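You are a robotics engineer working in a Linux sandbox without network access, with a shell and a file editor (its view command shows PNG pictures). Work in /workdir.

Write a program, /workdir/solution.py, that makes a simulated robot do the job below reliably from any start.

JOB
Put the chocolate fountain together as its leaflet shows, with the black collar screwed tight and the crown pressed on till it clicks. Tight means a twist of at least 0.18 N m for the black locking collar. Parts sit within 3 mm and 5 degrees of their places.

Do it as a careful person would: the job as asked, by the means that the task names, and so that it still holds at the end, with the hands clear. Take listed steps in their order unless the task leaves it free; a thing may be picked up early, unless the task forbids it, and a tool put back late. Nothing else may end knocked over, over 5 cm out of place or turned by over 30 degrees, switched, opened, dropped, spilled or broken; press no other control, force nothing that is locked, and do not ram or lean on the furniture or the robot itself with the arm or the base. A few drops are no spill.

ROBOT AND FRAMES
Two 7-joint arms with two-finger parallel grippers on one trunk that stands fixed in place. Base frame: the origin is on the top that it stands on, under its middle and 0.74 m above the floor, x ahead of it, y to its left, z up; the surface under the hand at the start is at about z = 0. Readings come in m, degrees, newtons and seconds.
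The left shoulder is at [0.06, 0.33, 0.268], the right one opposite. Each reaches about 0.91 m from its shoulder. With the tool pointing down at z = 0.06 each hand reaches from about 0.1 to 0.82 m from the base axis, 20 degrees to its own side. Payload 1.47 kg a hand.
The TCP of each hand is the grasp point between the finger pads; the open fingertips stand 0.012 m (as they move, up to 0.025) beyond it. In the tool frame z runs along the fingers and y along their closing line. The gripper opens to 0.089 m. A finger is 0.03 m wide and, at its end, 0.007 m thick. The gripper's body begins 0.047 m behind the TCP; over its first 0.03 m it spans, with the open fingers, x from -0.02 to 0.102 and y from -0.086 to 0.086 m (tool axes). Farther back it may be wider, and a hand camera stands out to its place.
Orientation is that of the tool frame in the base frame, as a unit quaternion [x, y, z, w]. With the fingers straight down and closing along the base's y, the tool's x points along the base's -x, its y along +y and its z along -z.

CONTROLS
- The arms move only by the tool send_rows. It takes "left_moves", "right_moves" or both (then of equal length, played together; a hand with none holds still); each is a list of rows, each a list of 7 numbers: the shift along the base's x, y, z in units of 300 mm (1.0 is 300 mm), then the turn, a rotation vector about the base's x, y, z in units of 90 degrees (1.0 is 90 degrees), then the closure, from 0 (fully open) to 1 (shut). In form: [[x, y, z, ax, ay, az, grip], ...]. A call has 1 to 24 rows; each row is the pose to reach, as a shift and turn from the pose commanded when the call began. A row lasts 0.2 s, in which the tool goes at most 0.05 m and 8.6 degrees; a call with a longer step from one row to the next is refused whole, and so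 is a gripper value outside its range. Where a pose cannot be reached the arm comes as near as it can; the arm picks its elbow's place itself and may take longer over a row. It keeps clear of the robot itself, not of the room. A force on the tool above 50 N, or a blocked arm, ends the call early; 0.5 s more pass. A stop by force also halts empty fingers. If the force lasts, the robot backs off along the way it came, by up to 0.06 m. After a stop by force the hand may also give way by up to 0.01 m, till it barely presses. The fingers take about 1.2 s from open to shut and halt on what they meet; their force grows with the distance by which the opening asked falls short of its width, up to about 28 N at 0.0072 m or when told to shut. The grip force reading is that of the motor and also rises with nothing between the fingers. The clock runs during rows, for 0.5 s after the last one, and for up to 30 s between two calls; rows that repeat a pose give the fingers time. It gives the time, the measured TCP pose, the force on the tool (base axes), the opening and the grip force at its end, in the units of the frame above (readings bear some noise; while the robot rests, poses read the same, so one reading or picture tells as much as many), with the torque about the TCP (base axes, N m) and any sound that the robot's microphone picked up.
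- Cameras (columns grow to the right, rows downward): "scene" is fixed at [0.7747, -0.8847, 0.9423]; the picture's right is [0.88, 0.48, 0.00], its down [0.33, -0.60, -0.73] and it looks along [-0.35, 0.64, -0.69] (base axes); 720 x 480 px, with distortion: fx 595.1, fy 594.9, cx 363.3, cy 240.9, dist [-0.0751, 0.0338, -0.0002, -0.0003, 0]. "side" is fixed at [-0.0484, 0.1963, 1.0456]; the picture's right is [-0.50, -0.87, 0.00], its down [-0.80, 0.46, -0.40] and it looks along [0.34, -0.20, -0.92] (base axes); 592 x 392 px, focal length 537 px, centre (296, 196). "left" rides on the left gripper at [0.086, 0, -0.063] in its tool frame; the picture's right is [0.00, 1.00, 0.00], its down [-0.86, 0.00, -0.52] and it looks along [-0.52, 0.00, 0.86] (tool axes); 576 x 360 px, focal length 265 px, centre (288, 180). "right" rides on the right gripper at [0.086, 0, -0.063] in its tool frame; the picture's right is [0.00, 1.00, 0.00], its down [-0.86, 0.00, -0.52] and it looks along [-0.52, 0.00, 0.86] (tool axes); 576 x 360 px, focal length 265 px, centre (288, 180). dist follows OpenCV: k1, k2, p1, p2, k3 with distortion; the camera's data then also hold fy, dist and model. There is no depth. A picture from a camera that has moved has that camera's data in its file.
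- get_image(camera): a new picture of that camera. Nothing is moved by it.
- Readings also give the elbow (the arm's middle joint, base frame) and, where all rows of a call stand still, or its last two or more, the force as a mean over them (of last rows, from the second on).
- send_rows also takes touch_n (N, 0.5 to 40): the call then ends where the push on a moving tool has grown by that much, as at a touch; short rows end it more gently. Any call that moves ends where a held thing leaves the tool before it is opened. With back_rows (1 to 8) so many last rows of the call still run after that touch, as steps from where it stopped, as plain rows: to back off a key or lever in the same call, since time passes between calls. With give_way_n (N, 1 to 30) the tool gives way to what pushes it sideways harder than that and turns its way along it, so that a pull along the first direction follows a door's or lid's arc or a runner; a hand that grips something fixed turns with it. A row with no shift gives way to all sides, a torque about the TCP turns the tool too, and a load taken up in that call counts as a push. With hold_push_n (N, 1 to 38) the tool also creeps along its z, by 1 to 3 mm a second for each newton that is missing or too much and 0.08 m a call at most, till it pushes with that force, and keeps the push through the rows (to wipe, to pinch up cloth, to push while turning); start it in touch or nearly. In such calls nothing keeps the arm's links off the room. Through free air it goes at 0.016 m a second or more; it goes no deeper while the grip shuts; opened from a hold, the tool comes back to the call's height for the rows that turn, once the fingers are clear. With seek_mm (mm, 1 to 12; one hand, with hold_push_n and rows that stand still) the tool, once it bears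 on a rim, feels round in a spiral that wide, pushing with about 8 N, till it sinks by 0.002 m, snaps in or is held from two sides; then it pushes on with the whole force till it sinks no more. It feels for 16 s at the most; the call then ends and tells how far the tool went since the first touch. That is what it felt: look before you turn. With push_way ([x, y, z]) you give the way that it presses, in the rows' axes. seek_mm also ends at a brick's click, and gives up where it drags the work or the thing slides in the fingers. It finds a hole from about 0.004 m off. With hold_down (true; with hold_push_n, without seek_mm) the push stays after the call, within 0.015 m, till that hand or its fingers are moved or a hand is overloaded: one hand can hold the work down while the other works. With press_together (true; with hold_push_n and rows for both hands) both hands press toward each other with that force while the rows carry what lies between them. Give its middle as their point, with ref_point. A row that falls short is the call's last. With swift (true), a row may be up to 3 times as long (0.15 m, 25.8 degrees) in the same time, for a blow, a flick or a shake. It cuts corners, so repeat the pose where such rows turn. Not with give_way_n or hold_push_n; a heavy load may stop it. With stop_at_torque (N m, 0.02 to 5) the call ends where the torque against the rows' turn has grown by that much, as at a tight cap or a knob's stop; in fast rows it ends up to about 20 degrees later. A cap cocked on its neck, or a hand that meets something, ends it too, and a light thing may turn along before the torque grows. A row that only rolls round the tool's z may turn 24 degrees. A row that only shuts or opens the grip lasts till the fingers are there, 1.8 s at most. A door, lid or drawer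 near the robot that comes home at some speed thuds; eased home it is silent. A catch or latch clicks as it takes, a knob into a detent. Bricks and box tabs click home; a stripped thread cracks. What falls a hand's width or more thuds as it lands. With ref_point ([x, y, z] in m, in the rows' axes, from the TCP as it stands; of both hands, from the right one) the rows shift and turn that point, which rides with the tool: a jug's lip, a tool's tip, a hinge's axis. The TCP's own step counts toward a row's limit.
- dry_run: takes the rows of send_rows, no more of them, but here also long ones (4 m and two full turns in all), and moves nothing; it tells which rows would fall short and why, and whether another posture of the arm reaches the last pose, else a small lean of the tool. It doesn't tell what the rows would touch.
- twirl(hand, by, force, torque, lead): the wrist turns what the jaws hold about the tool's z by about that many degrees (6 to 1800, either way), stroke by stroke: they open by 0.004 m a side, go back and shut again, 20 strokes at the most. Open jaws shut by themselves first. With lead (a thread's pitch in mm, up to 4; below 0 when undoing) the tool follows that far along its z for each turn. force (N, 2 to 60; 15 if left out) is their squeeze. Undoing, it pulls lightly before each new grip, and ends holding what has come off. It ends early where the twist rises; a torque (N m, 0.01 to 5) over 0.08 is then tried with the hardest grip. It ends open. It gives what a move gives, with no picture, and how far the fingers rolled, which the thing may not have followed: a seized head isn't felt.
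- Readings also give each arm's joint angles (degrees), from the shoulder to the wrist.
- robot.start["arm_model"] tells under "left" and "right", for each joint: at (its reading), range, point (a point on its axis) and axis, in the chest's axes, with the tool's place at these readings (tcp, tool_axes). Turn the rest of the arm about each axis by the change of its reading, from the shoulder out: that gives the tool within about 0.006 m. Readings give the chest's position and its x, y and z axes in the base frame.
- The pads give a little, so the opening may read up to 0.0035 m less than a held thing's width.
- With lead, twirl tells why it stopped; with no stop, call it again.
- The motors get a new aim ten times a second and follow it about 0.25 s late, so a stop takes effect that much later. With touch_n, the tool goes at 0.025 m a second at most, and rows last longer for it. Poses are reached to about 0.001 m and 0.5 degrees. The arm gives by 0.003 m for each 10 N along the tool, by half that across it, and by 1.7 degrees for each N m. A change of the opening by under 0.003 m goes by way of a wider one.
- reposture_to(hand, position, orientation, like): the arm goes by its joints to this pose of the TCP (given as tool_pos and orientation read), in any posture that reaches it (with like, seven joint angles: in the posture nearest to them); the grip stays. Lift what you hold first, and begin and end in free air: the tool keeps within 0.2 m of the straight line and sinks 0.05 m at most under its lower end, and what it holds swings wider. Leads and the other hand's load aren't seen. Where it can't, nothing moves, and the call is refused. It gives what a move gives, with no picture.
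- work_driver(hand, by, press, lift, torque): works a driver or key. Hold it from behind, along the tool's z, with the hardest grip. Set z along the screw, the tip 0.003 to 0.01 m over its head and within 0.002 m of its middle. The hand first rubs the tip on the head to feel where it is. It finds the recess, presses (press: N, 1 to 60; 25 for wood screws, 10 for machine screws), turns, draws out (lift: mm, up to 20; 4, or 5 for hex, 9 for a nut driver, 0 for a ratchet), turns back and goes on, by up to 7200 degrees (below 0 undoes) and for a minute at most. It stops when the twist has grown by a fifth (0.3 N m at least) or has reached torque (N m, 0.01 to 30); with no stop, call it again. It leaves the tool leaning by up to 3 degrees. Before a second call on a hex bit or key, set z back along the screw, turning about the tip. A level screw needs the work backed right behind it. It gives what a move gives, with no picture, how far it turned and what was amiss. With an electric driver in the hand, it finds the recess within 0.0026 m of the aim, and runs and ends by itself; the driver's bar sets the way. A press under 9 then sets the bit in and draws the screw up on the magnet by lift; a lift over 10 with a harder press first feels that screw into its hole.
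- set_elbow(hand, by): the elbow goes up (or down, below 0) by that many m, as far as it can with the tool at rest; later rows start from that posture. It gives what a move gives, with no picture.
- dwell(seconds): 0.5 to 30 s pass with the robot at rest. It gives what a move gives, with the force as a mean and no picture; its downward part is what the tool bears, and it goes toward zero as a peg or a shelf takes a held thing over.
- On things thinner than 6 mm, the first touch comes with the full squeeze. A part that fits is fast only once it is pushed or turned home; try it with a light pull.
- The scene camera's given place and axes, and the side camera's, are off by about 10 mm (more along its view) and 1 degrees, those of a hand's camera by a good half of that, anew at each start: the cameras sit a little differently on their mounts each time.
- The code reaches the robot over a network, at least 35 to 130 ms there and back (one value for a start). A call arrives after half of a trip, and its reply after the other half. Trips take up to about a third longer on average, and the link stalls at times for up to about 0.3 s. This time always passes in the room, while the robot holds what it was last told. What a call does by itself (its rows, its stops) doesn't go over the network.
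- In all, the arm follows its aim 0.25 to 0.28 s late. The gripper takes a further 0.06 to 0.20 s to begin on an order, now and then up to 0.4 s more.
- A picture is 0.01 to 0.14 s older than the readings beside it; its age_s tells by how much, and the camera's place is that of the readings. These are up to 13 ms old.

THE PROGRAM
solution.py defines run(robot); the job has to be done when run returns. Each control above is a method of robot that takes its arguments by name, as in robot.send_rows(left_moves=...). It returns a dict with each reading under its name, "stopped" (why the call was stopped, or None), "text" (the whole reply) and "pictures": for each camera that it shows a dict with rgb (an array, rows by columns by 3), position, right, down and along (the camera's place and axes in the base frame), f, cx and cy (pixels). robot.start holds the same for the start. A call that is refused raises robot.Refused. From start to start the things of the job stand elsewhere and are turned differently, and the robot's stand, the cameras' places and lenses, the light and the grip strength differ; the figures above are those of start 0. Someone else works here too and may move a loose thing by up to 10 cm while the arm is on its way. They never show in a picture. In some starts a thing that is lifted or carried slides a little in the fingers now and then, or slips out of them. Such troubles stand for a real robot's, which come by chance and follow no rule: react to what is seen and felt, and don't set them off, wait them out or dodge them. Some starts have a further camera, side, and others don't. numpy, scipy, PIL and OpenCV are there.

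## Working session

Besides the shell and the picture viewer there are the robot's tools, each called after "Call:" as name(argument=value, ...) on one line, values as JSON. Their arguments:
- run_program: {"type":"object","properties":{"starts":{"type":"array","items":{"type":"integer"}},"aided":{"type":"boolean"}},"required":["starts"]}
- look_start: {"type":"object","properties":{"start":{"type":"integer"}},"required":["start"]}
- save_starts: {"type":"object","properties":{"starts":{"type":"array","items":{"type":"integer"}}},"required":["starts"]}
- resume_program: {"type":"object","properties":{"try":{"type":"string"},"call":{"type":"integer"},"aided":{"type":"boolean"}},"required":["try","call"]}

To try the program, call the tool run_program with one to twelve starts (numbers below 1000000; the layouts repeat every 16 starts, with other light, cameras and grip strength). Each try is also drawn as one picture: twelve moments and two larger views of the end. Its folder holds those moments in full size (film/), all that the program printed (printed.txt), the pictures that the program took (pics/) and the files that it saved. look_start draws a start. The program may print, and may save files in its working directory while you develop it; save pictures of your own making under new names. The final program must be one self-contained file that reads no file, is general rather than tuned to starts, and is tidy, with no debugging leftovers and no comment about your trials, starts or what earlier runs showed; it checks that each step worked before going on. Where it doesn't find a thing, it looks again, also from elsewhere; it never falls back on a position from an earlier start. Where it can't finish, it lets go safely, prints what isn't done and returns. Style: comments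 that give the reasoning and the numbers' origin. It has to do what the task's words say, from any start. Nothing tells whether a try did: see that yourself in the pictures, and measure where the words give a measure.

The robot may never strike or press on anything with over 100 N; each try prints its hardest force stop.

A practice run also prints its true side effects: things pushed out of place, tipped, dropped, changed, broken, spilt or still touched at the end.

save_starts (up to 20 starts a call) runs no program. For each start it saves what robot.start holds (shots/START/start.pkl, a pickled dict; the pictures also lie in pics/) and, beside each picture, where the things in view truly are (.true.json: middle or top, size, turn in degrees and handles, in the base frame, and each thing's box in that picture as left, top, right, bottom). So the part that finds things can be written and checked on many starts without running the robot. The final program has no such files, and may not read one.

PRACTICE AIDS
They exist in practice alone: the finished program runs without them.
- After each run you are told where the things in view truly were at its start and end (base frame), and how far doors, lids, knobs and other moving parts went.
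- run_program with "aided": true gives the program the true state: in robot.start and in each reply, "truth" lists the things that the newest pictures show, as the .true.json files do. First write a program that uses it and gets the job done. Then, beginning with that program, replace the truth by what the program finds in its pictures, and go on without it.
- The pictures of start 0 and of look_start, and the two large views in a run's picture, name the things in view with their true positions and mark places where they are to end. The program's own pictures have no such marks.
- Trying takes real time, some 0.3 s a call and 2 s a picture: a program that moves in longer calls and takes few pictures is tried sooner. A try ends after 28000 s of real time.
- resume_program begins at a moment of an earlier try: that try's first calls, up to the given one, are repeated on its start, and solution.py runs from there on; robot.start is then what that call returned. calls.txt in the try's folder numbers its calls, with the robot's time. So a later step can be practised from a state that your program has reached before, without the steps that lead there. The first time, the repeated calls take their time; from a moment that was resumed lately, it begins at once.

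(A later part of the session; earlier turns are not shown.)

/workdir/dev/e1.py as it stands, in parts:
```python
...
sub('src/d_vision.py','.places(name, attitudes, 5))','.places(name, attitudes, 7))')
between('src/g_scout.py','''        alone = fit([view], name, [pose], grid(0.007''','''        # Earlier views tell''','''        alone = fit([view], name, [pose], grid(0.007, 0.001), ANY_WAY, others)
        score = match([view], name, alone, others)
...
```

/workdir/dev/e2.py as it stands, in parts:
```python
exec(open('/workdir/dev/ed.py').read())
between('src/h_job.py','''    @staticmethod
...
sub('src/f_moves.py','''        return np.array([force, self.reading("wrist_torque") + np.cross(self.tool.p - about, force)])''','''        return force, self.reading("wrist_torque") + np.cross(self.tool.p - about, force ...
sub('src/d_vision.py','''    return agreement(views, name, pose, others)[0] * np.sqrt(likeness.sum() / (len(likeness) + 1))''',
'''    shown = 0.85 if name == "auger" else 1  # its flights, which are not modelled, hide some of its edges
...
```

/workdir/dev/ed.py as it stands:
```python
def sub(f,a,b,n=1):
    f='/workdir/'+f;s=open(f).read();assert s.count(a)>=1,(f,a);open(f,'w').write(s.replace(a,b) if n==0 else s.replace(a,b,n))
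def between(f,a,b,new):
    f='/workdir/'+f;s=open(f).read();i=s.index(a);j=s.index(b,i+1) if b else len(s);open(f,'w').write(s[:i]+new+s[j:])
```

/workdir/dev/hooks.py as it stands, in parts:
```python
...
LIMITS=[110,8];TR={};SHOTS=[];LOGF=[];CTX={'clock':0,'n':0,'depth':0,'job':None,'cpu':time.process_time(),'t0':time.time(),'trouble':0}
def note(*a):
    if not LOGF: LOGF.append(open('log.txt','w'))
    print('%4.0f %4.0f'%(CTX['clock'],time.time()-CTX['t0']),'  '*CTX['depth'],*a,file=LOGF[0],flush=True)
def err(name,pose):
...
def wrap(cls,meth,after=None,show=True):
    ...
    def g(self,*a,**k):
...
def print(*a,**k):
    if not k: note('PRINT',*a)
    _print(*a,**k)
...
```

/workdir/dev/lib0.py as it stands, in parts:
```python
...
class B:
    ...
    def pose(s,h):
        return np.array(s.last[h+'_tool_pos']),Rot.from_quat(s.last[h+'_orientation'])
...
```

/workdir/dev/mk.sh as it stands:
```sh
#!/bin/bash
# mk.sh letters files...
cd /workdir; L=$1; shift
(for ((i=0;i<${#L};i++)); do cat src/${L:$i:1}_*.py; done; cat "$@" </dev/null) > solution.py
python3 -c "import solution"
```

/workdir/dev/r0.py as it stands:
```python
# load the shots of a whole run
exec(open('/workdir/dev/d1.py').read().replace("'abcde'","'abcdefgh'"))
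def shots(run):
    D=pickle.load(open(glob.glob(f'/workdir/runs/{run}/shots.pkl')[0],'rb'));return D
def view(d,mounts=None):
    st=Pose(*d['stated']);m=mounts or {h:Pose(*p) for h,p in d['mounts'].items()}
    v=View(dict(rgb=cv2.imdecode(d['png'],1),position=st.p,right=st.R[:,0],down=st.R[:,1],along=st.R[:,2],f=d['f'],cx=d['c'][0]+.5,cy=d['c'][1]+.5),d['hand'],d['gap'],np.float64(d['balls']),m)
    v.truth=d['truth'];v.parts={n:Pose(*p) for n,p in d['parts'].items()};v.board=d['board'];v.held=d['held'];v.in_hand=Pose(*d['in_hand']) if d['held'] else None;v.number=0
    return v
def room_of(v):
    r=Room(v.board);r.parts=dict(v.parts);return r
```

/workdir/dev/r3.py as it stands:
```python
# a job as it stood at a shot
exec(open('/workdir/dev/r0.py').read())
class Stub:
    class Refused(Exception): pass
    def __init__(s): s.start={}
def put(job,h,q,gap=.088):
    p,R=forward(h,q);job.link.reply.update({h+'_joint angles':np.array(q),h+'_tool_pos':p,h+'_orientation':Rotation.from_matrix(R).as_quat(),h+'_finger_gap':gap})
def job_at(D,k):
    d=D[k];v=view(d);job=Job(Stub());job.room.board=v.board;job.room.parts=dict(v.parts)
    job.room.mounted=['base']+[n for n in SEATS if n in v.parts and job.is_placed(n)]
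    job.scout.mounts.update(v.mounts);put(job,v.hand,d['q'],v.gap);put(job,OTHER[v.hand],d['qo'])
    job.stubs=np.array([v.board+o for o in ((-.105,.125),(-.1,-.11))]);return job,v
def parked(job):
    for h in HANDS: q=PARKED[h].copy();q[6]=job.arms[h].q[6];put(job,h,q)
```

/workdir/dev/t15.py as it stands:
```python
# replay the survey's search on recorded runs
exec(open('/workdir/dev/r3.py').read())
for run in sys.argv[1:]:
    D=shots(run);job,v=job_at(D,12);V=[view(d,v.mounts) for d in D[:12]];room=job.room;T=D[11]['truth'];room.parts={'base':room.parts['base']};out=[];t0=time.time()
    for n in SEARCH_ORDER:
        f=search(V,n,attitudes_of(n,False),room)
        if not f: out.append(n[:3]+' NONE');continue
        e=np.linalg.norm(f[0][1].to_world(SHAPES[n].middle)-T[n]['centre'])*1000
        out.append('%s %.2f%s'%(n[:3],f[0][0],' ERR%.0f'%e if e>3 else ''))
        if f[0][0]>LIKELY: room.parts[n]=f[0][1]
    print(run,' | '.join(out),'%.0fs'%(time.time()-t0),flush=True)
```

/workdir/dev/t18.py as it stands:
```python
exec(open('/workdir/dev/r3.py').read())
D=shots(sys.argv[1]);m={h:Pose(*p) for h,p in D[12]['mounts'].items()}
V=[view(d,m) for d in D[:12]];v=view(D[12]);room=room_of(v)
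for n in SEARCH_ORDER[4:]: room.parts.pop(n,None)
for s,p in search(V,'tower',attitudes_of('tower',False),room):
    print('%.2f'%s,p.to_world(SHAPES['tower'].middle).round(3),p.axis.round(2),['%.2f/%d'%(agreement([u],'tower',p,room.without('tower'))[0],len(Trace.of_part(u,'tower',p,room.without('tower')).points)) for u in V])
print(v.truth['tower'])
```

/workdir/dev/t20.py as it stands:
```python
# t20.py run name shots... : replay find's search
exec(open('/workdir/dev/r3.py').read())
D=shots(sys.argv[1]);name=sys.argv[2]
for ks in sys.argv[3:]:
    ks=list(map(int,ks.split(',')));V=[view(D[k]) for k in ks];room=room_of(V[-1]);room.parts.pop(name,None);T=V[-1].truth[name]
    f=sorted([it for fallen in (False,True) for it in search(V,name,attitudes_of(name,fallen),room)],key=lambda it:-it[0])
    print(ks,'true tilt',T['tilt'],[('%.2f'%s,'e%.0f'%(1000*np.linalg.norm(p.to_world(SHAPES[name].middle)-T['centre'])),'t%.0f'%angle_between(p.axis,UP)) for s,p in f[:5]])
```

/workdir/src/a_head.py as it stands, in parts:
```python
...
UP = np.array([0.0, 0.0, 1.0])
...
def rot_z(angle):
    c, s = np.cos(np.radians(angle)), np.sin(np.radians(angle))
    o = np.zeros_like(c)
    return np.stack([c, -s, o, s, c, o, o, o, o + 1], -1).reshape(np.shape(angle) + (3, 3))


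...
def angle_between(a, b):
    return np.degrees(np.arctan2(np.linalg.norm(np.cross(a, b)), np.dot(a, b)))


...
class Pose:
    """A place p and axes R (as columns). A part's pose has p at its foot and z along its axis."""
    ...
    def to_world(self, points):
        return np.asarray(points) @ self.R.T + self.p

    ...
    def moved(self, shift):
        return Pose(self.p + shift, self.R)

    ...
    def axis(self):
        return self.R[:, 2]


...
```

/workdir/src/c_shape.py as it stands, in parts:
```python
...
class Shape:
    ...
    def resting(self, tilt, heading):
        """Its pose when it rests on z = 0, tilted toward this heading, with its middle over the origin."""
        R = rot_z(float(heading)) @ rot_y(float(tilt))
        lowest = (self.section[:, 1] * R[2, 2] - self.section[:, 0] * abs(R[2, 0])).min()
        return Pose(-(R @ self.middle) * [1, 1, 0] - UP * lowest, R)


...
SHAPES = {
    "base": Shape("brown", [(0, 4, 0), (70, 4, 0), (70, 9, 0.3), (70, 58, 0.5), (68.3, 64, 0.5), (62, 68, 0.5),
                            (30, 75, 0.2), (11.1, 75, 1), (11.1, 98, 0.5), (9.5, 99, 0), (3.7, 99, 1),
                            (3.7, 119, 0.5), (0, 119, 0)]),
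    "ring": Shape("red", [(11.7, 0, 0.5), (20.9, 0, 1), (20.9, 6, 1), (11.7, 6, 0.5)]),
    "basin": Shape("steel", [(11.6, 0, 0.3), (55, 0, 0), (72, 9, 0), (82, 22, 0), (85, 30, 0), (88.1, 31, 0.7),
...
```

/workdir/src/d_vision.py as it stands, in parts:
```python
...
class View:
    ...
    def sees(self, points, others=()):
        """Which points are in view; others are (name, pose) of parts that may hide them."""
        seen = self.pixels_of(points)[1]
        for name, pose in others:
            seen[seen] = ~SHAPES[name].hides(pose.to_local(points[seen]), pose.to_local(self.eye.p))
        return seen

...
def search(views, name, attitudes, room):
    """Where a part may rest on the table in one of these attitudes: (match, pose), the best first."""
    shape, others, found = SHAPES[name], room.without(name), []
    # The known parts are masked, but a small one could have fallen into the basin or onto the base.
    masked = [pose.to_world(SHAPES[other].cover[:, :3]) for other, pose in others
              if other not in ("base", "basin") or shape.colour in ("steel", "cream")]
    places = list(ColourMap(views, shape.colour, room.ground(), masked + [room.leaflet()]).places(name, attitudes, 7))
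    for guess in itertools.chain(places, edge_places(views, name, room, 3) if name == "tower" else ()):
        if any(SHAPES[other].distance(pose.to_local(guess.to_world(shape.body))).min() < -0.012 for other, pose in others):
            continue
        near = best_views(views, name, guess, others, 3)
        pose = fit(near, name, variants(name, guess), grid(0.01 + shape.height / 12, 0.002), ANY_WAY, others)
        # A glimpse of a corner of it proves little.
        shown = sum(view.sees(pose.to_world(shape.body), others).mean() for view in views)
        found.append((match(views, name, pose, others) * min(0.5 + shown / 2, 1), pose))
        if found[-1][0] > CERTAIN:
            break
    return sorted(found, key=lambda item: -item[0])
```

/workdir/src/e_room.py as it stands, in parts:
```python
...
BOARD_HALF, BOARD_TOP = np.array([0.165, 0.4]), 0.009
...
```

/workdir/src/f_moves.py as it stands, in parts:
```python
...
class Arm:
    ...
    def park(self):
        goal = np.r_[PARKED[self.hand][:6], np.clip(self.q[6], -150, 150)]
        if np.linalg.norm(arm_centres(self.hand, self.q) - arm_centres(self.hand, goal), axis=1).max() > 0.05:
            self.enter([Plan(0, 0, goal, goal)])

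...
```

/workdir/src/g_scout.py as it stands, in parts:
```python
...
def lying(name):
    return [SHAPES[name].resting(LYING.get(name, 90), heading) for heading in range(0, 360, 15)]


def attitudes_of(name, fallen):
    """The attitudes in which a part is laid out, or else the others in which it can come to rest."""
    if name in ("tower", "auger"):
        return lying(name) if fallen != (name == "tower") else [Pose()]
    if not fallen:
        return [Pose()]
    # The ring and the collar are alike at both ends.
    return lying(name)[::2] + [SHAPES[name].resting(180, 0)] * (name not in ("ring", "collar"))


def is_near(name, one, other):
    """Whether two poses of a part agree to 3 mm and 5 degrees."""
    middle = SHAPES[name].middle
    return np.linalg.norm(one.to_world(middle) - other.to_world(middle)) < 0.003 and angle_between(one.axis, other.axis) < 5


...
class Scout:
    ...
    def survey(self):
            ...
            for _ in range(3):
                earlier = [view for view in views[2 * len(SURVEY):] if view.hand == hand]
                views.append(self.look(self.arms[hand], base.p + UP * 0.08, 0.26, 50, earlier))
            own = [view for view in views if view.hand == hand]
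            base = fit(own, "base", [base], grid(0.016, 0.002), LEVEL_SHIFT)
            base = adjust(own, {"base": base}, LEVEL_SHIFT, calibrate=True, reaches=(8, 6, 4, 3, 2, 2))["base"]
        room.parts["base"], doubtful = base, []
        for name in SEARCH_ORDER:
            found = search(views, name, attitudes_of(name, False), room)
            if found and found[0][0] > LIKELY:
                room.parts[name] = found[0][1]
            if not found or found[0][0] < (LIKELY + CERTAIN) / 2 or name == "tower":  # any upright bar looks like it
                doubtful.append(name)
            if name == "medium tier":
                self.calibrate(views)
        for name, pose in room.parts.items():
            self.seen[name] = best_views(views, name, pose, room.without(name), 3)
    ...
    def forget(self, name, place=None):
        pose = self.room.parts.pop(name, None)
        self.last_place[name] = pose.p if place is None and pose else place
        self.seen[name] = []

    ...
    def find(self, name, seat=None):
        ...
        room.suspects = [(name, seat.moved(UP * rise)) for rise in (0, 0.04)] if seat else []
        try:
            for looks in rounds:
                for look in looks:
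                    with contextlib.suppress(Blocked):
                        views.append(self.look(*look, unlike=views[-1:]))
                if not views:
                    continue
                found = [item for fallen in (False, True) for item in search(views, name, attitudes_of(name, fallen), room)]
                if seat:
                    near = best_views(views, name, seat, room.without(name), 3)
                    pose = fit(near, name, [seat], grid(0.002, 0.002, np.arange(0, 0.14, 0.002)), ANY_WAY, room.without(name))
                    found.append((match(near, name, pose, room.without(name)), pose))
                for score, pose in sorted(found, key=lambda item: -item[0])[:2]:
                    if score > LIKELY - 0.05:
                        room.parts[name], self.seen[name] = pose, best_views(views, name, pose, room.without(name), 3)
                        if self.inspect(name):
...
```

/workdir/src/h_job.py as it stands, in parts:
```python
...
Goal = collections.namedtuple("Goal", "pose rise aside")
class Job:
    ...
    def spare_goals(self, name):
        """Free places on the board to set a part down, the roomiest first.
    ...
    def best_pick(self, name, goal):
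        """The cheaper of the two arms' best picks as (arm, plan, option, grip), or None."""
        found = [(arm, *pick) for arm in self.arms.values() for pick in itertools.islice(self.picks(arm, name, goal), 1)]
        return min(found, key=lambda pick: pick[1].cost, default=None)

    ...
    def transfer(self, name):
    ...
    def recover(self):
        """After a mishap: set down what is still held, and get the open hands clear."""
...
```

View /workdir/dev/v.png

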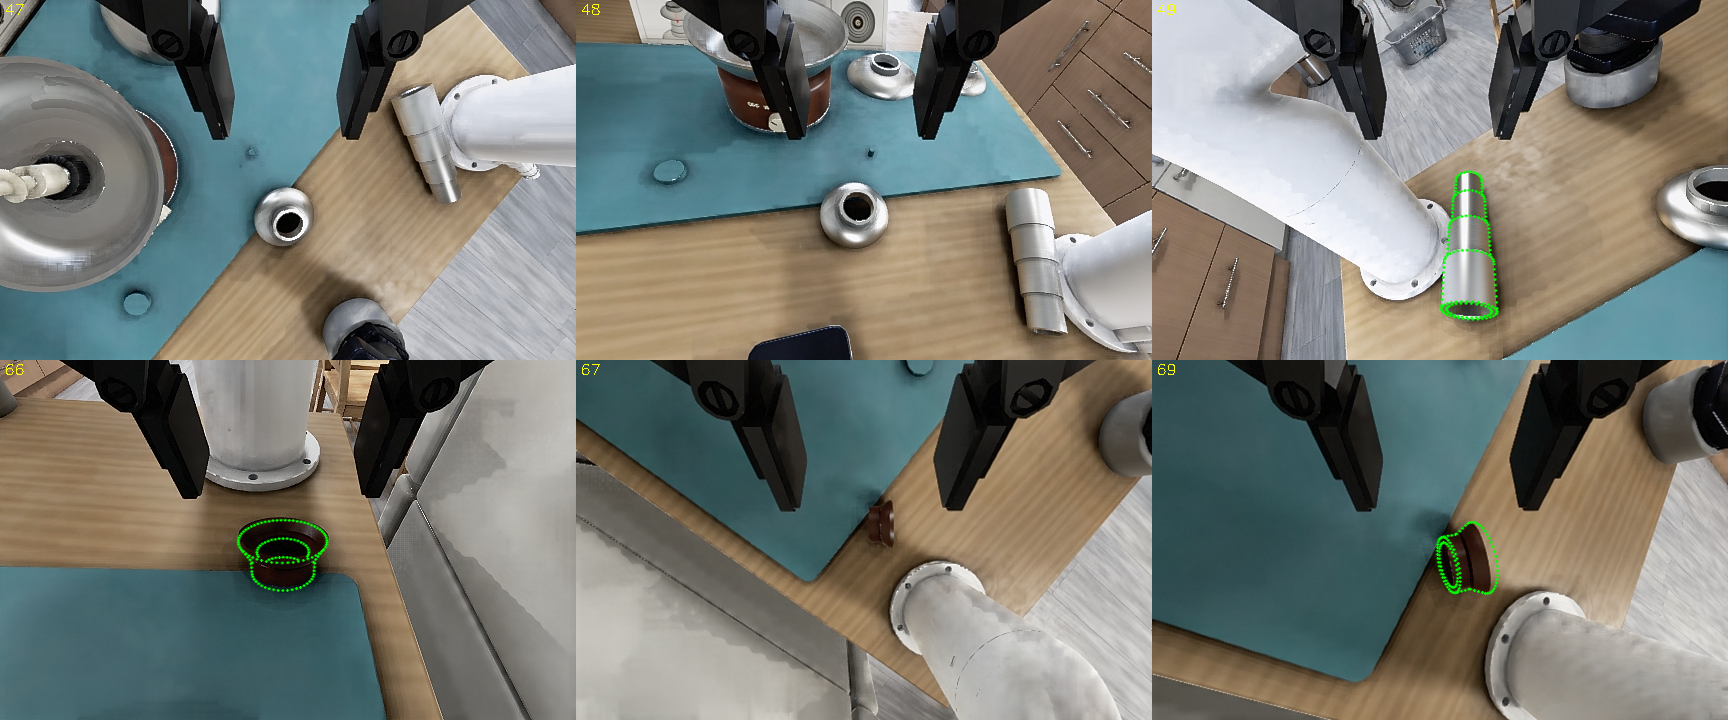

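```bash
cd /workdir; cat > /tmp/e.py <<'E'
exec(open('/workdir/dev/ed.py').read())
f='src/g_scout.py'
between(f,'def attitudes_of','def is_near','''def attitudes_of(name):
    """The attitudes in which a part can come to rest, in groups; it is laid out in one of the first group."""
    groups = [lying(name), [Pose()]] if name == "tower" else [[Pose()], lying(name)]
    # Long parts don't stay on their heads, and the ring and the collar are alike at both ends.
    return groups + [[SHAPES[name].resting(180, 0)]] * (name not in ("tower", "auger", "ring", "collar"))


''')
sub(f,'search(views, name, attitudes_of(name, False), room)','search(views, name, attitudes_of(name)[0], room)')
sub(f,'[item for fallen in (False, True) for item in search(views, name, attitudes_of(name, fallen), room)]','[item for attitudes in attitudes_of(name) for item in search(views, name, attitudes, room)]')
f='src/d_vision.py'
sub(f,'''        # A glimpse of a corner of it proves little.
        shown = sum(view.sees(pose.to_world(shape.body), others).mean() for view in views)
''','''        body = pose.to_world(shape.body)
        if body[:, 2].min() < -0.008:  # deeper in the table than the cameras' errors explain
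            continue
        # A glimpse of a corner of it proves little.
        shown = sum(view.sees(body, others).mean() for view in views)
''')
E
python3 /tmp/e.py; sed -i 's/for fallen in (False,True) for it in search(V,name,attitudes_of(name,fallen),room)/for A in attitudes_of(name) for it in search(V,name,A,room)/' dev/t20.py; sed -i "s/attitudes_of(n,False)/attitudes_of(n)[0]/; s/attitudes_of('tower',False)/attitudes_of('tower')[0]/" dev/t15.py dev/t18.py; python3 dev/t20.py 024_start44 crown 65,66 68,69 71,72; python3 dev/t20.py 024_start35 crown 67,68 70,71; python3 dev/r2.py 024_start44 3 2 67:crown 70:crown 74:crown
```

```text
[65, 66] true tilt 180 [('0.48', 'e2', 't179'), ('0.35', 'e10', 't177'), ('0.32', 'e16', 't77'), ('0.29', 'e10', 't72'), ('0.29', 'e13', 't77')]
[68, 69] true tilt 180 [('0.45', 'e2', 't180'), ('0.44', 'e10', 't13'), ('0.35', 'e14', 't71'), ('0.28', 'e12', 't74'), ('0.28', 'e12', 't16')]
[71, 72] true tilt 180 [('0.46', 'e2', 't179'), ('0.44', 'e10', 't14'), ('0.33', 'e18', 't73'), ('0.29', 'e11', 't75'), ('0.29', 'e12', 't18')]
[67, 68] true tilt 73 [('0.56', 'e2', 't73'), ('0.40', 'e8', 't9'), ('0.34', 'e27', 't6'), ('0.32', 'e20', 't162'), ('0.28', 'e9', 't165')]
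[70, 71] true tilt 73 [('0.56', 'e2', 't74'), ('0.42', 'e8', 't19'), ('0.32', 'e7', 't180'), ('0.25', 'e15', 't165'), ('0.25', 'e17', 't16')]
```

View /workdir/dev/v.png

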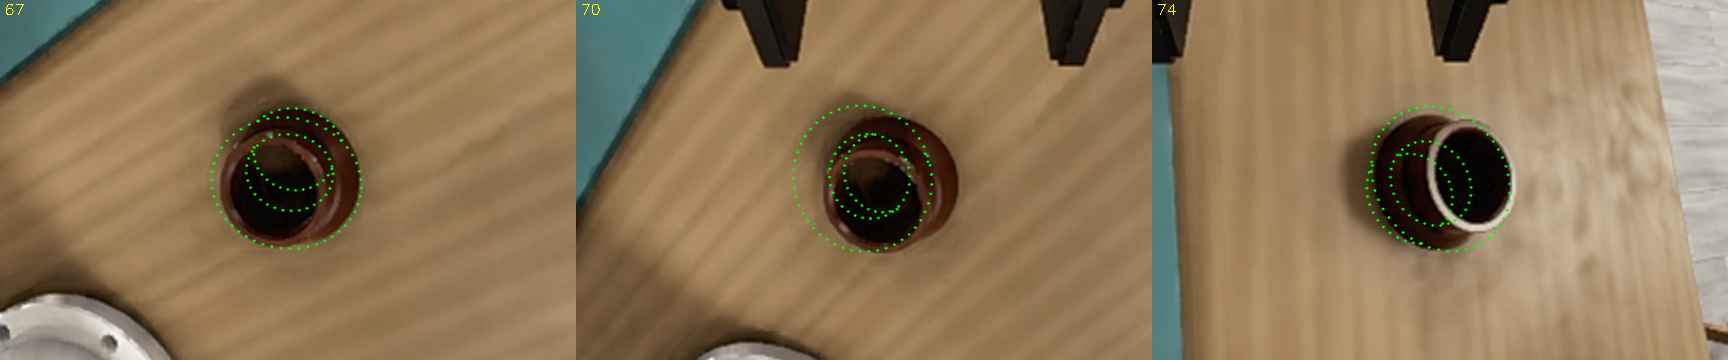

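```bash
cd /workdir; cat > dev/stunts.py <<'E'

# ---- development only: first lay some parts in awkward attitudes, to try the recovery
LIMITS[:]=[150,16]
def stunt(job,name,poses):
    for arm in job.arms.values(): arm.park()
    for pose in poses:
        goal=Goal(pose,.03,0.);pick=job.best_pick(name,goal)
        if pick:
            job.choose=lambda n:(goal,pick)
            try: job.transfer(name)
            except Trouble as e: note('PRINT stunt trouble',e);job.recover()
            finally: del job.choose
            note('PRINT STUNT',name,'aim tilt %.0f'%angle_between(pose.axis,UP),err(name,job.room.parts.get(name)));return True
    note('PRINT STUNT impossible',name)
_mount=Job.mount
def _stunt_mount(job,name):
    rng=np.random.default_rng(int(time.time()*1e6)%2**32);S=SHAPES[name]
    if name in job.room.parts and name in('ring','collar','auger','tower','crown') and rng.random()<.7:
        spots=[g.pose.to_world(S.middle)*[1,1,0]+UP*BOARD_TOP for g in job.spare_goals(name)[:60:20]]
        L=lying(name);L=[L[i] for i in rng.permutation(24)[:8]]
        if name=='tower':
            poses=[]
            for side,b in itertools.product((-1,1),(-20,-35,-5)):
                d=rot_z(float(-side*b))[:,0]*1;n=np.cross(UP,d)*-side
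                poses.append(S.resting(94,np.degrees(np.arctan2(-d[1],-d[0]))).moved(np.array([.06,.33*side,0])+n*.092+d*.005))
            stunt(job,name,poses)
        else:
            stunt(job,name,[a.moved(s) for s in spots for a in L])
            if name=='crown' and name in job.room.parts and rng.random()<.7: stunt(job,name,[S.resting(180,0).moved(s) for s in spots])
        job.scout.forget(name,job.room.parts[name].p if name in job.room.parts else job.scout.last_place.get(name))
    _mount(job,name)
Job.mount=_stunt_mount
def _found(s,r,t,name,*a): note('PRINT','FOUND',name,err(name,s.room.parts.get(name)))
wrap(Scout,'find',_found,False)
E
python3 - <<'E'
import numpy as np
exec(open('/workdir/dev/r3.py').read())
S=SHAPES['tower']
for side,b in itertools.product((-1,1),(-20,-35,-5)):
    d=rot_z(float(-side*b))[:,0]*1;n=np.cross(UP,d)*-side
    p=S.resting(94,np.degrees(np.arctan2(-d[1],-d[0]))).moved(np.array([.06,.33*side,0])+n*.092+d*.005);print(p.p.round(3),p.axis.round(2))
E
dev/mk.sh abcdefgh dev/hooks.py dev/stunts.py
```

```text
[ 0.17 -0.27  0.03] [-0.94  0.34 -0.07]
[ 0.18 -0.3   0.03] [-0.82  0.57 -0.07]
[ 0.15 -0.24  0.03] [-0.99  0.09 -0.07]
[0.17 0.27 0.03] [-0.94 -0.34 -0.07]
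[0.18 0.3  0.03] [-0.82 -0.57 -0.07]
[0.15 0.24 0.03] [-0.99 -0.09 -0.07]
```

Call:
run_program(starts=[36,38,39,40,43,45,46,47], aided=true)

```text
start 36: the program ran to its end; ended at 543 s after 152 calls; force stops 0; side effects: none; picture: runs/025_start36/film.png
truly, at the start (base frame, m): red sealing ring middle [0.27, 0.127, 0.019], turned -90.0 degrees; steel chocolate basin middle [0.43, 0.202, 0.026], turned -90.0 degrees; cream auger middle [0.275, -0.108, 0.073], turned -90.0 degrees; stepped steel tower middle [0.074, -0.204, 0.021], turned 97.0 degrees; large steel tier middle [0.45, -0.173, 0.025], turned -90.0 degrees; medium steel tier middle [0.445, -0.326, 0.024], turned -90.0 degrees; small steel tier middle [0.227, -0.359, 0.023], turned -12.0 degrees; black locking collar middle [0.168, -0.025, 0.008], turned 27.0 degrees; brown crown cup middle [0.126, 0.157, 0.012], turned 73.0 degrees; chocolate fountain base middle [0.38, 0.002, 0.069], turned -90.0 degrees; teal fountain board middle [0.375, 0.002, 0.011], turned -90.0 degrees; chocolate fountain leaflet middle [0.644, 0.002, 0.133], turned -90.0 degrees
truly, at the end (base frame, m): red sealing ring middle [0.245, 0.019, 0.03], turned 135.0 degrees; steel chocolate basin middle [0.43, 0.202, 0.026], turned -90.0 degrees; cream auger middle [0.275, -0.108, 0.073], turned -90.0 degrees; stepped steel tower middle [0.074, -0.204, 0.021], turned 97.0 degrees; large steel tier middle [0.45, -0.173, 0.025], turned -90.0 degrees; medium steel tier middle [0.445, -0.326, 0.024], turned -90.0 degrees; small steel tier middle [0.227, -0.359, 0.023], turned -12.0 degrees; black locking collar middle [0.168, -0.025, 0.008], turned 27.0 degrees; brown crown cup middle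 [0.126, 0.157, 0.012], turned 73.0 degrees
While fitting the ring: neither arm can take the ring from where it lies.
While fitting the ring: neither arm can take the ring from where it lies.
While fitting the ring: neither arm can take the ring from where it lies.
While fitting the ring: neither arm can take the ring from where it lies.
While fitting the ring: neither arm can take the ring from where it lies.
While fitting the ring: neither arm can take the ring from where it lies.
While fitting the ring: neither arm can take the ring from where it lies.
While fitting the ring: neither arm can take the ring from where it lies.
While fitting the ring: neither arm can take the ring from where it lies.
While fitting the ring: neither arm can take the ring from where it lies.
Not done, as the ring could not be fitted: ring, basin, collar, auger, tower, large tier, medium tier, small tier, crown.

start 38: the program ran to its end; ended at 1102 s after 504 calls; force stops 0; side effects: none; picture: runs/025_start38/film.png
truly, at the start (base frame, m): red sealing ring middle [0.27, 0.177, 0.019], turned -90.0 degrees; steel chocolate basin middle [0.43, 0.252, 0.026], turned -90.0 degrees; cream auger middle [0.275, -0.058, 0.073], turned -90.0 degrees; stepped steel tower middle [0.106, -0.118, 0.022], turned -105.0 degrees; large steel tier middle [0.45, -0.123, 0.025], turned -90.0 degrees; medium steel tier middle [0.445, -0.276, 0.024], turned -90.0 degrees; small steel tier middle [0.197, -0.18, 0.021], turned -164.0 degrees; black locking collar middle [0.169, 0.104, 0.008], turned -47.0 degrees; brown crown cup middle [0.229, 0.401, 0.021], turned -145.0 degrees; chocolate fountain base middle [0.38, 0.052, 0.069], turned -90.0 degrees; teal fountain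 board middle [0.375, 0.052, 0.011], turned -90.0 degrees; chocolate fountain leaflet middle [0.644, 0.052, 0.133], turned -90.0 degrees
truly, at the end (base frame, m): red sealing ring middle [0.385, 0.05, 0.087], turned -142.0 degrees; steel chocolate basin middle [0.385, 0.049, 0.106], turned -95.0 degrees; cream auger middle [0.385, 0.05, 0.173], turned 164.0 degrees; stepped steel tower middle [0.385, 0.051, 0.168], turned 168.0 degrees; large steel tier middle [0.385, 0.052, 0.138], turned -77.0 degrees; medium steel tier middle [0.385, 0.051, 0.177], turned -101.0 degrees; small steel tier middle [0.385, 0.051, 0.212], turned -163.0 degrees; black locking collar middle [0.385, 0.05, 0.1], turned -80.0 degrees; brown crown cup middle [0.385, 0.051, 0.243], turned -144.0 degrees
While fitting the ring: neither arm can take the ring from where it lies.
While fitting the collar: the collar is not tight (0.16 N m).
While fitting the medium tier: the fingers closed to 0 mm on the medium tier.
The fountain is put together: the collar is tight and the crown has clicked.

start 39: the program ran to its end; ended at 983 s after 328 calls; force stops 0; side effects: none; picture: runs/025_start39/film.png
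truly, at the start (base frame, m): red sealing ring middle [0.27, 0.127, 0.019], turned -90.0 degrees; steel chocolate basin middle [0.43, 0.202, 0.026], turned -90.0 degrees; cream auger middle [0.275, -0.108, 0.073], turned -90.0 degrees; stepped steel tower middle [0.064, -0.172, 0.021], turned 97.0 degrees; large steel tier middle [0.45, -0.173, 0.025], turned -90.0 degrees; medium steel tier middle [0.445, -0.326, 0.024], turned -90.0 degrees; small steel tier middle [0.2, -0.281, 0.021], turned -26.0 degrees; black locking collar middle [0.179, 0.179, 0.008], turned -8.0 degrees; brown crown cup middle [0.224, 0.333, 0.021], turned -114.0 degrees; chocolate fountain base middle [0.38, 0.002, 0.069], turned -90.0 degrees; chocolate fountain leaflet middle [0.645, 0.016, 0.133], turned -90.0 degrees; teal fountain board middle [0.375, 0.002, 0.011], turned -90.0 degrees
truly, at the end (base frame, m): red sealing ring middle [0.385, 0.002, 0.087], turned -120.0 degrees; steel chocolate basin middle [0.385, 0.003, 0.106], turned -90.0 degrees; cream auger middle [0.384, 0.002, 0.173], turned -92.0 degrees; stepped steel tower middle [0.096, -0.244, 0.021], turned 73.0 degrees; large steel tier middle [0.45, -0.173, 0.025], turned -90.0 degrees; medium steel tier middle [0.445, -0.326, 0.024], turned -90.0 degrees; small steel tier middle [0.202, -0.282, 0.022], turned -26.0 degrees; black locking collar middle [0.385, 0.002, 0.1], turned -48.0 degrees; brown crown cup middle [0.224, 0.333, 0.021], turned -114.0 degrees
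While fitting the tower: the fingers met something at the tower.
While fitting the tower: the fingers met something at the tower.
While fitting the tower: the fingers met something at the tower.
While fitting the tower: the fingers met something at the tower.
While fitting the tower: the fingers met something at the tower.
While fitting the tower: the fingers met something at the tower.
While fitting the tower: the fingers met something at the tower.
While fitting the tower: the fingers met something at the tower.
While fitting the tower: the fingers met something at the tower.
While fitting the tower: the fingers met something at the tower.
Not done, as the tower could not be fitted: tower, large tier, medium tier, small tier, crown.

start 40: the program ran to its end; ended at 938 s after 312 calls; force stops 0; side effects: none; picture: runs/025_start40/film.png
truly, at the start (base frame, m): red sealing ring middle [0.27, 0.177, 0.019], turned -90.0 degrees; steel chocolate basin middle [0.43, 0.252, 0.026], turned -90.0 degrees; cream auger middle [0.275, -0.058, 0.073], turned -90.0 degrees; stepped steel tower middle [0.071, -0.163, 0.022], turned -94.0 degrees; large steel tier middle [0.45, -0.123, 0.025], turned -90.0 degrees; medium steel tier middle [0.445, -0.276, 0.024], turned -90.0 degrees; small steel tier middle [0.218, -0.307, 0.023], turned 55.0 degrees; black locking collar middle [0.2, 0.393, 0.013], turned -168.0 degrees; brown crown cup middle [0.2, 0.293, 0.018], turned -90.0 degrees; chocolate fountain base middle [0.38, 0.052, 0.069], turned -90.0 degrees; teal fountain board middle [0.375, 0.052, 0.011], turned -90.0 degrees; chocolate fountain leaflet middle [0.644, 0.052, 0.133], turned -90.0 degrees
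truly, at the end (base frame, m): red sealing ring middle [0.384, 0.052, 0.087], turned -123.0 degrees; steel chocolate basin middle [0.385, 0.052, 0.106], turned -93.0 degrees; cream auger middle [0.385, 0.051, 0.173], turned -86.0 degrees; stepped steel tower middle [0.097, -0.243, 0.022], turned -110.0 degrees; large steel tier middle [0.45, -0.123, 0.025], turned -90.0 degrees; medium steel tier middle [0.445, -0.276, 0.024], turned -90.0 degrees; small steel tier middle [0.218, -0.307, 0.023], turned 55.0 degrees; black locking collar middle [0.385, 0.052, 0.1], turned -123.0 degrees; brown crown cup middle [0.2, 0.293, 0.018], turned -90.0 degrees
While fitting the tower: the fingers met something at the tower.
While fitting the tower: the fingers met something at the tower.
While fitting the tower: the fingers met something at the tower.
While fitting the tower: the fingers met something at the tower.
While fitting the tower: the fingers met something at the tower.
While fitting the tower: the fingers met something at the tower.
While fitting the tower: the fingers met something at the tower.
While fitting the tower: the fingers met something at the tower.
While fitting the tower: the fingers met something at the tower.
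While fitting the tower: the fingers met something at the tower.
Not done, as the tower could not be fitted: tower, large tier, medium tier, small tier, crown.

start 43: the program ran to its end; ended at 862 s after 379 calls; force stops 0; side effects: none; picture: runs/025_start43/film.png
truly, at the start (base frame, m): red sealing ring middle [0.27, 0.077, 0.019], turned -90.0 degrees; steel chocolate basin middle [0.43, 0.152, 0.026], turned -90.0 degrees; cream auger middle [0.275, -0.158, 0.073], turned -90.0 degrees; stepped steel tower middle [0.252, -0.38, 0.084], turned -126.0 degrees; large steel tier middle [0.45, -0.223, 0.025], turned -90.0 degrees; medium steel tier middle [0.445, -0.376, 0.024], turned -90.0 degrees; small steel tier middle [0.181, -0.057, 0.019], turned 171.0 degrees; black locking collar middle [0.123, 0.106, 0.008], turned -63.0 degrees; brown crown cup middle [0.196, 0.253, 0.017], turned 3.0 degrees; chocolate fountain base middle [0.38, -0.048, 0.069], turned -90.0 degrees; teal fountain board middle [0.375, -0.048, 0.011], turned -90.0 degrees; chocolate fountain leaflet middle [0.644, -0.048, 0.133], turned -90.0 degrees
truly, at the end (base frame, m): red sealing ring middle [0.384, -0.048, 0.087], turned -104.0 degrees; steel chocolate basin middle [0.384, -0.049, 0.106], turned -90.0 degrees; cream auger middle [0.385, -0.047, 0.173], turned -95.0 degrees; stepped steel tower middle [0.384, -0.047, 0.168], turned -52.0 degrees; large steel tier middle [0.383, -0.047, 0.138], turned -75.0 degrees; medium steel tier middle [0.384, -0.047, 0.177], turned -47.0 degrees; small steel tier middle [0.384, -0.047, 0.212], turned -145.0 degrees; black locking collar middle [0.385, -0.048, 0.1], turned -121.0 degrees; brown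 crown cup middle [0.384, -0.047, 0.243], turned -25.0 degrees
The fountain is put together: the collar is tight and the crown has clicked.

start 45: the program ran to its end; ended at 1747 s after 688 calls; force stops 0; side effects: none; picture: runs/025_start45/film.png
truly, at the start (base frame, m): red sealing ring middle [0.27, 0.127, 0.019], turned -90.0 degrees; steel chocolate basin middle [0.43, 0.202, 0.026], turned -90.0 degrees; cream auger middle [0.275, -0.108, 0.073], turned -90.0 degrees; stepped steel tower middle [0.066, -0.183, 0.022], turned 96.0 degrees; large steel tier middle [0.45, -0.173, 0.025], turned -90.0 degrees; medium steel tier middle [0.445, -0.326, 0.024], turned -90.0 degrees; small steel tier middle [0.234, -0.319, 0.023], turned 167.0 degrees; black locking collar middle [0.245, 0.23, 0.017], turned -49.0 degrees; brown crown cup middle [0.239, 0.369, 0.021], turned 2.0 degrees; chocolate fountain base middle [0.38, 0.002, 0.069], turned -90.0 degrees; teal fountain board middle [0.375, 0.002, 0.011], turned -90.0 degrees; chocolate fountain leaflet middle [0.644, 0.002, 0.133], turned -90.0 degrees
truly, at the end (base frame, m): red sealing ring middle [0.384, 0.002, 0.087], turned -115.0 degrees; steel chocolate basin middle [0.385, 0.003, 0.106], turned -103.0 degrees; cream auger middle [0.385, 0.003, 0.173], turned 71.0 degrees; stepped steel tower middle [0.384, 0.003, 0.168], turned -118.0 degrees; large steel tier middle [0.384, 0.003, 0.138], turned -76.0 degrees; medium steel tier middle [0.385, 0.003, 0.177], turned -66.0 degrees; small steel tier middle [0.384, 0.003, 0.212], turned 79.0 degrees; black locking collar middle [0.384, 0.002, 0.1], turned 166.0 degrees; brown crown cup middle [0.206, 0.018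, 0.028], turned -76.0 degrees; chocolate fountain leaflet middle [0.644, 0.002, 0.133], turned -90.0 degrees; chocolate fountain base middle [0.379, 0.003, 0.069], turned -92.0 degrees; teal fountain board middle [0.375, 0.002, 0.011], turned -90.0 degrees
While fitting the collar: the part slipped out of the fingers.
While fitting the tower: the fingers met something at the tower.
While fitting the tower: the fingers met something at the tower.
While fitting the tower: the fingers met something at the tower.
While fitting the tower: the fingers met something at the tower.
While fitting the medium tier: the part slipped out of the fingers.
While fitting the crown: neither arm can take the crown from where it lies.
While fitting the crown: neither arm can take the crown from where it lies.
While fitting the crown: neither arm can take the crown from where it lies.
While fitting the crown: neither arm can take the crown from where it lies.
While fitting the crown: the part slipped out of the fingers.
While fitting the crown: neither arm can take the crown from where it lies.
While fitting the crown: the crown is nowhere to be seen.
CRASH

start 46: the program ran to its end; ended at 581 s after 177 calls; force stops 0; side effects: none; picture: runs/025_start46/film.png
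truly, at the start (base frame, m): red sealing ring middle [0.22, 0.177, 0.019], turned -90.0 degrees; steel chocolate basin middle [0.38, 0.252, 0.026], turned -90.0 degrees; cream auger middle [0.225, -0.058, 0.073], turned -90.0 degrees; stepped steel tower middle [0.033, -0.141, 0.021], turned 94.0 degrees; large steel tier middle [0.4, -0.123, 0.025], turned -90.0 degrees; medium steel tier middle [0.395, -0.276, 0.024], turned -90.0 degrees; small steel tier middle [0.185, -0.287, 0.023], turned -62.0 degrees; black locking collar middle [0.109, 0.066, 0.008], turned -151.0 degrees; brown crown cup middle [0.151, 0.254, 0.019], turned 83.0 degrees; chocolate fountain base middle [0.33, 0.052, 0.069], turned -90.0 degrees; chocolate fountain leaflet middle [0.599, 0.047, 0.133], turned -90.0 degrees; teal fountain board middle [0.325, 0.052, 0.011], turned -90.0 degrees
truly, at the end (base frame, m): red sealing ring middle [0.195, 0.072, 0.029], turned 178.0 degrees; steel chocolate basin middle [0.38, 0.252, 0.026], turned -90.0 degrees; cream auger middle [0.225, -0.058, 0.073], turned -90.0 degrees; stepped steel tower middle [0.033, -0.141, 0.021], turned 94.0 degrees; large steel tier middle [0.4, -0.123, 0.025], turned -90.0 degrees; medium steel tier middle [0.395, -0.276, 0.024], turned -90.0 degrees; small steel tier middle [0.185, -0.287, 0.023], turned -62.0 degrees; black locking collar middle [0.109, 0.066, 0.008], turned -151.0 degrees; brown crown cup middle [0.151, 0.254, 0.019], turned 83.0 degrees
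While fitting the ring: neither arm can take the ring from where it lies.
While fitting the ring: neither arm can take the ring from where it lies.
While fitting the ring: neither arm can take the ring from where it lies.
While fitting the ring: neither arm can take the ring from where it lies.
While fitting the ring: neither arm can take the ring from where it lies.
While fitting the ring: neither arm can take the ring from where it lies.
While fitting the ring: neither arm can take the ring from where it lies.
While fitting the ring: neither arm can take the ring from where it lies.
While fitting the ring: neither arm can take the ring from where it lies.
While fitting the ring: neither arm can take the ring from where it lies.
Not done, as the ring could not be fitted: ring, basin, collar, auger, tower, large tier, medium tier, small tier, crown.

start 47: the program ran to its end; ended at 675 s after 318 calls; force stops 0; side effects: none; picture: runs/025_start47/film.png
truly, at the start (base frame, m): red sealing ring middle [0.27, 0.077, 0.019], turned -90.0 degrees; steel chocolate basin middle [0.43, 0.152, 0.026], turned -90.0 degrees; cream auger middle [0.275, -0.158, 0.073], turned -90.0 degrees; stepped steel tower middle [0.221, -0.245, 0.084], turned -20.0 degrees; large steel tier middle [0.45, -0.223, 0.025], turned -90.0 degrees; medium steel tier middle [0.445, -0.376, 0.024], turned -90.0 degrees; small steel tier middle [0.238, -0.375, 0.023], turned -175.0 degrees; black locking collar middle [0.155, -0.133, 0.008], turned -34.0 degrees; brown crown cup middle [0.172, 0.056, 0.012], turned -83.0 degrees; chocolate fountain base middle [0.38, -0.048, 0.069], turned -90.0 degrees; chocolate fountain leaflet middle [0.644, -0.048, 0.133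], turned -90.0 degrees; teal fountain board middle [0.375, -0.048, 0.011], turned -90.0 degrees
truly, at the end (base frame, m): red sealing ring middle [0.384, -0.048, 0.087], turned -114.0 degrees; steel chocolate basin middle [0.385, -0.047, 0.106], turned -151.0 degrees; cream auger middle [0.281, -0.132, 0.072], turned -103.0 degrees; stepped steel tower middle [0.221, -0.245, 0.084], turned -20.0 degrees; large steel tier middle [0.45, -0.223, 0.025], turned -90.0 degrees; medium steel tier middle [0.445, -0.376, 0.024], turned -90.0 degrees; small steel tier middle [0.238, -0.375, 0.023], turned -175.0 degrees; black locking collar middle [0.385, -0.048, 0.1], turned -43.0 degrees; brown crown cup middle [0.172, 0.056, 0.012], turned -83.0 degrees; chocolate fountain leaflet middle [0.644, -0.048, 0.133], turned -90.0 degrees; chocolate fountain base middle [0.38, -0.048, 0.069], turned -90.0 degrees; teal fountain board middle [0.375, -0.048, 0.011], turned -90.0 degrees
While fitting the basin: reposture_to was refused: it found no way there; nothing moved.
While fitting the auger: the auger is nowhere to be seen.
While fitting the auger: the auger is nowhere to be seen.
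CRASH
```

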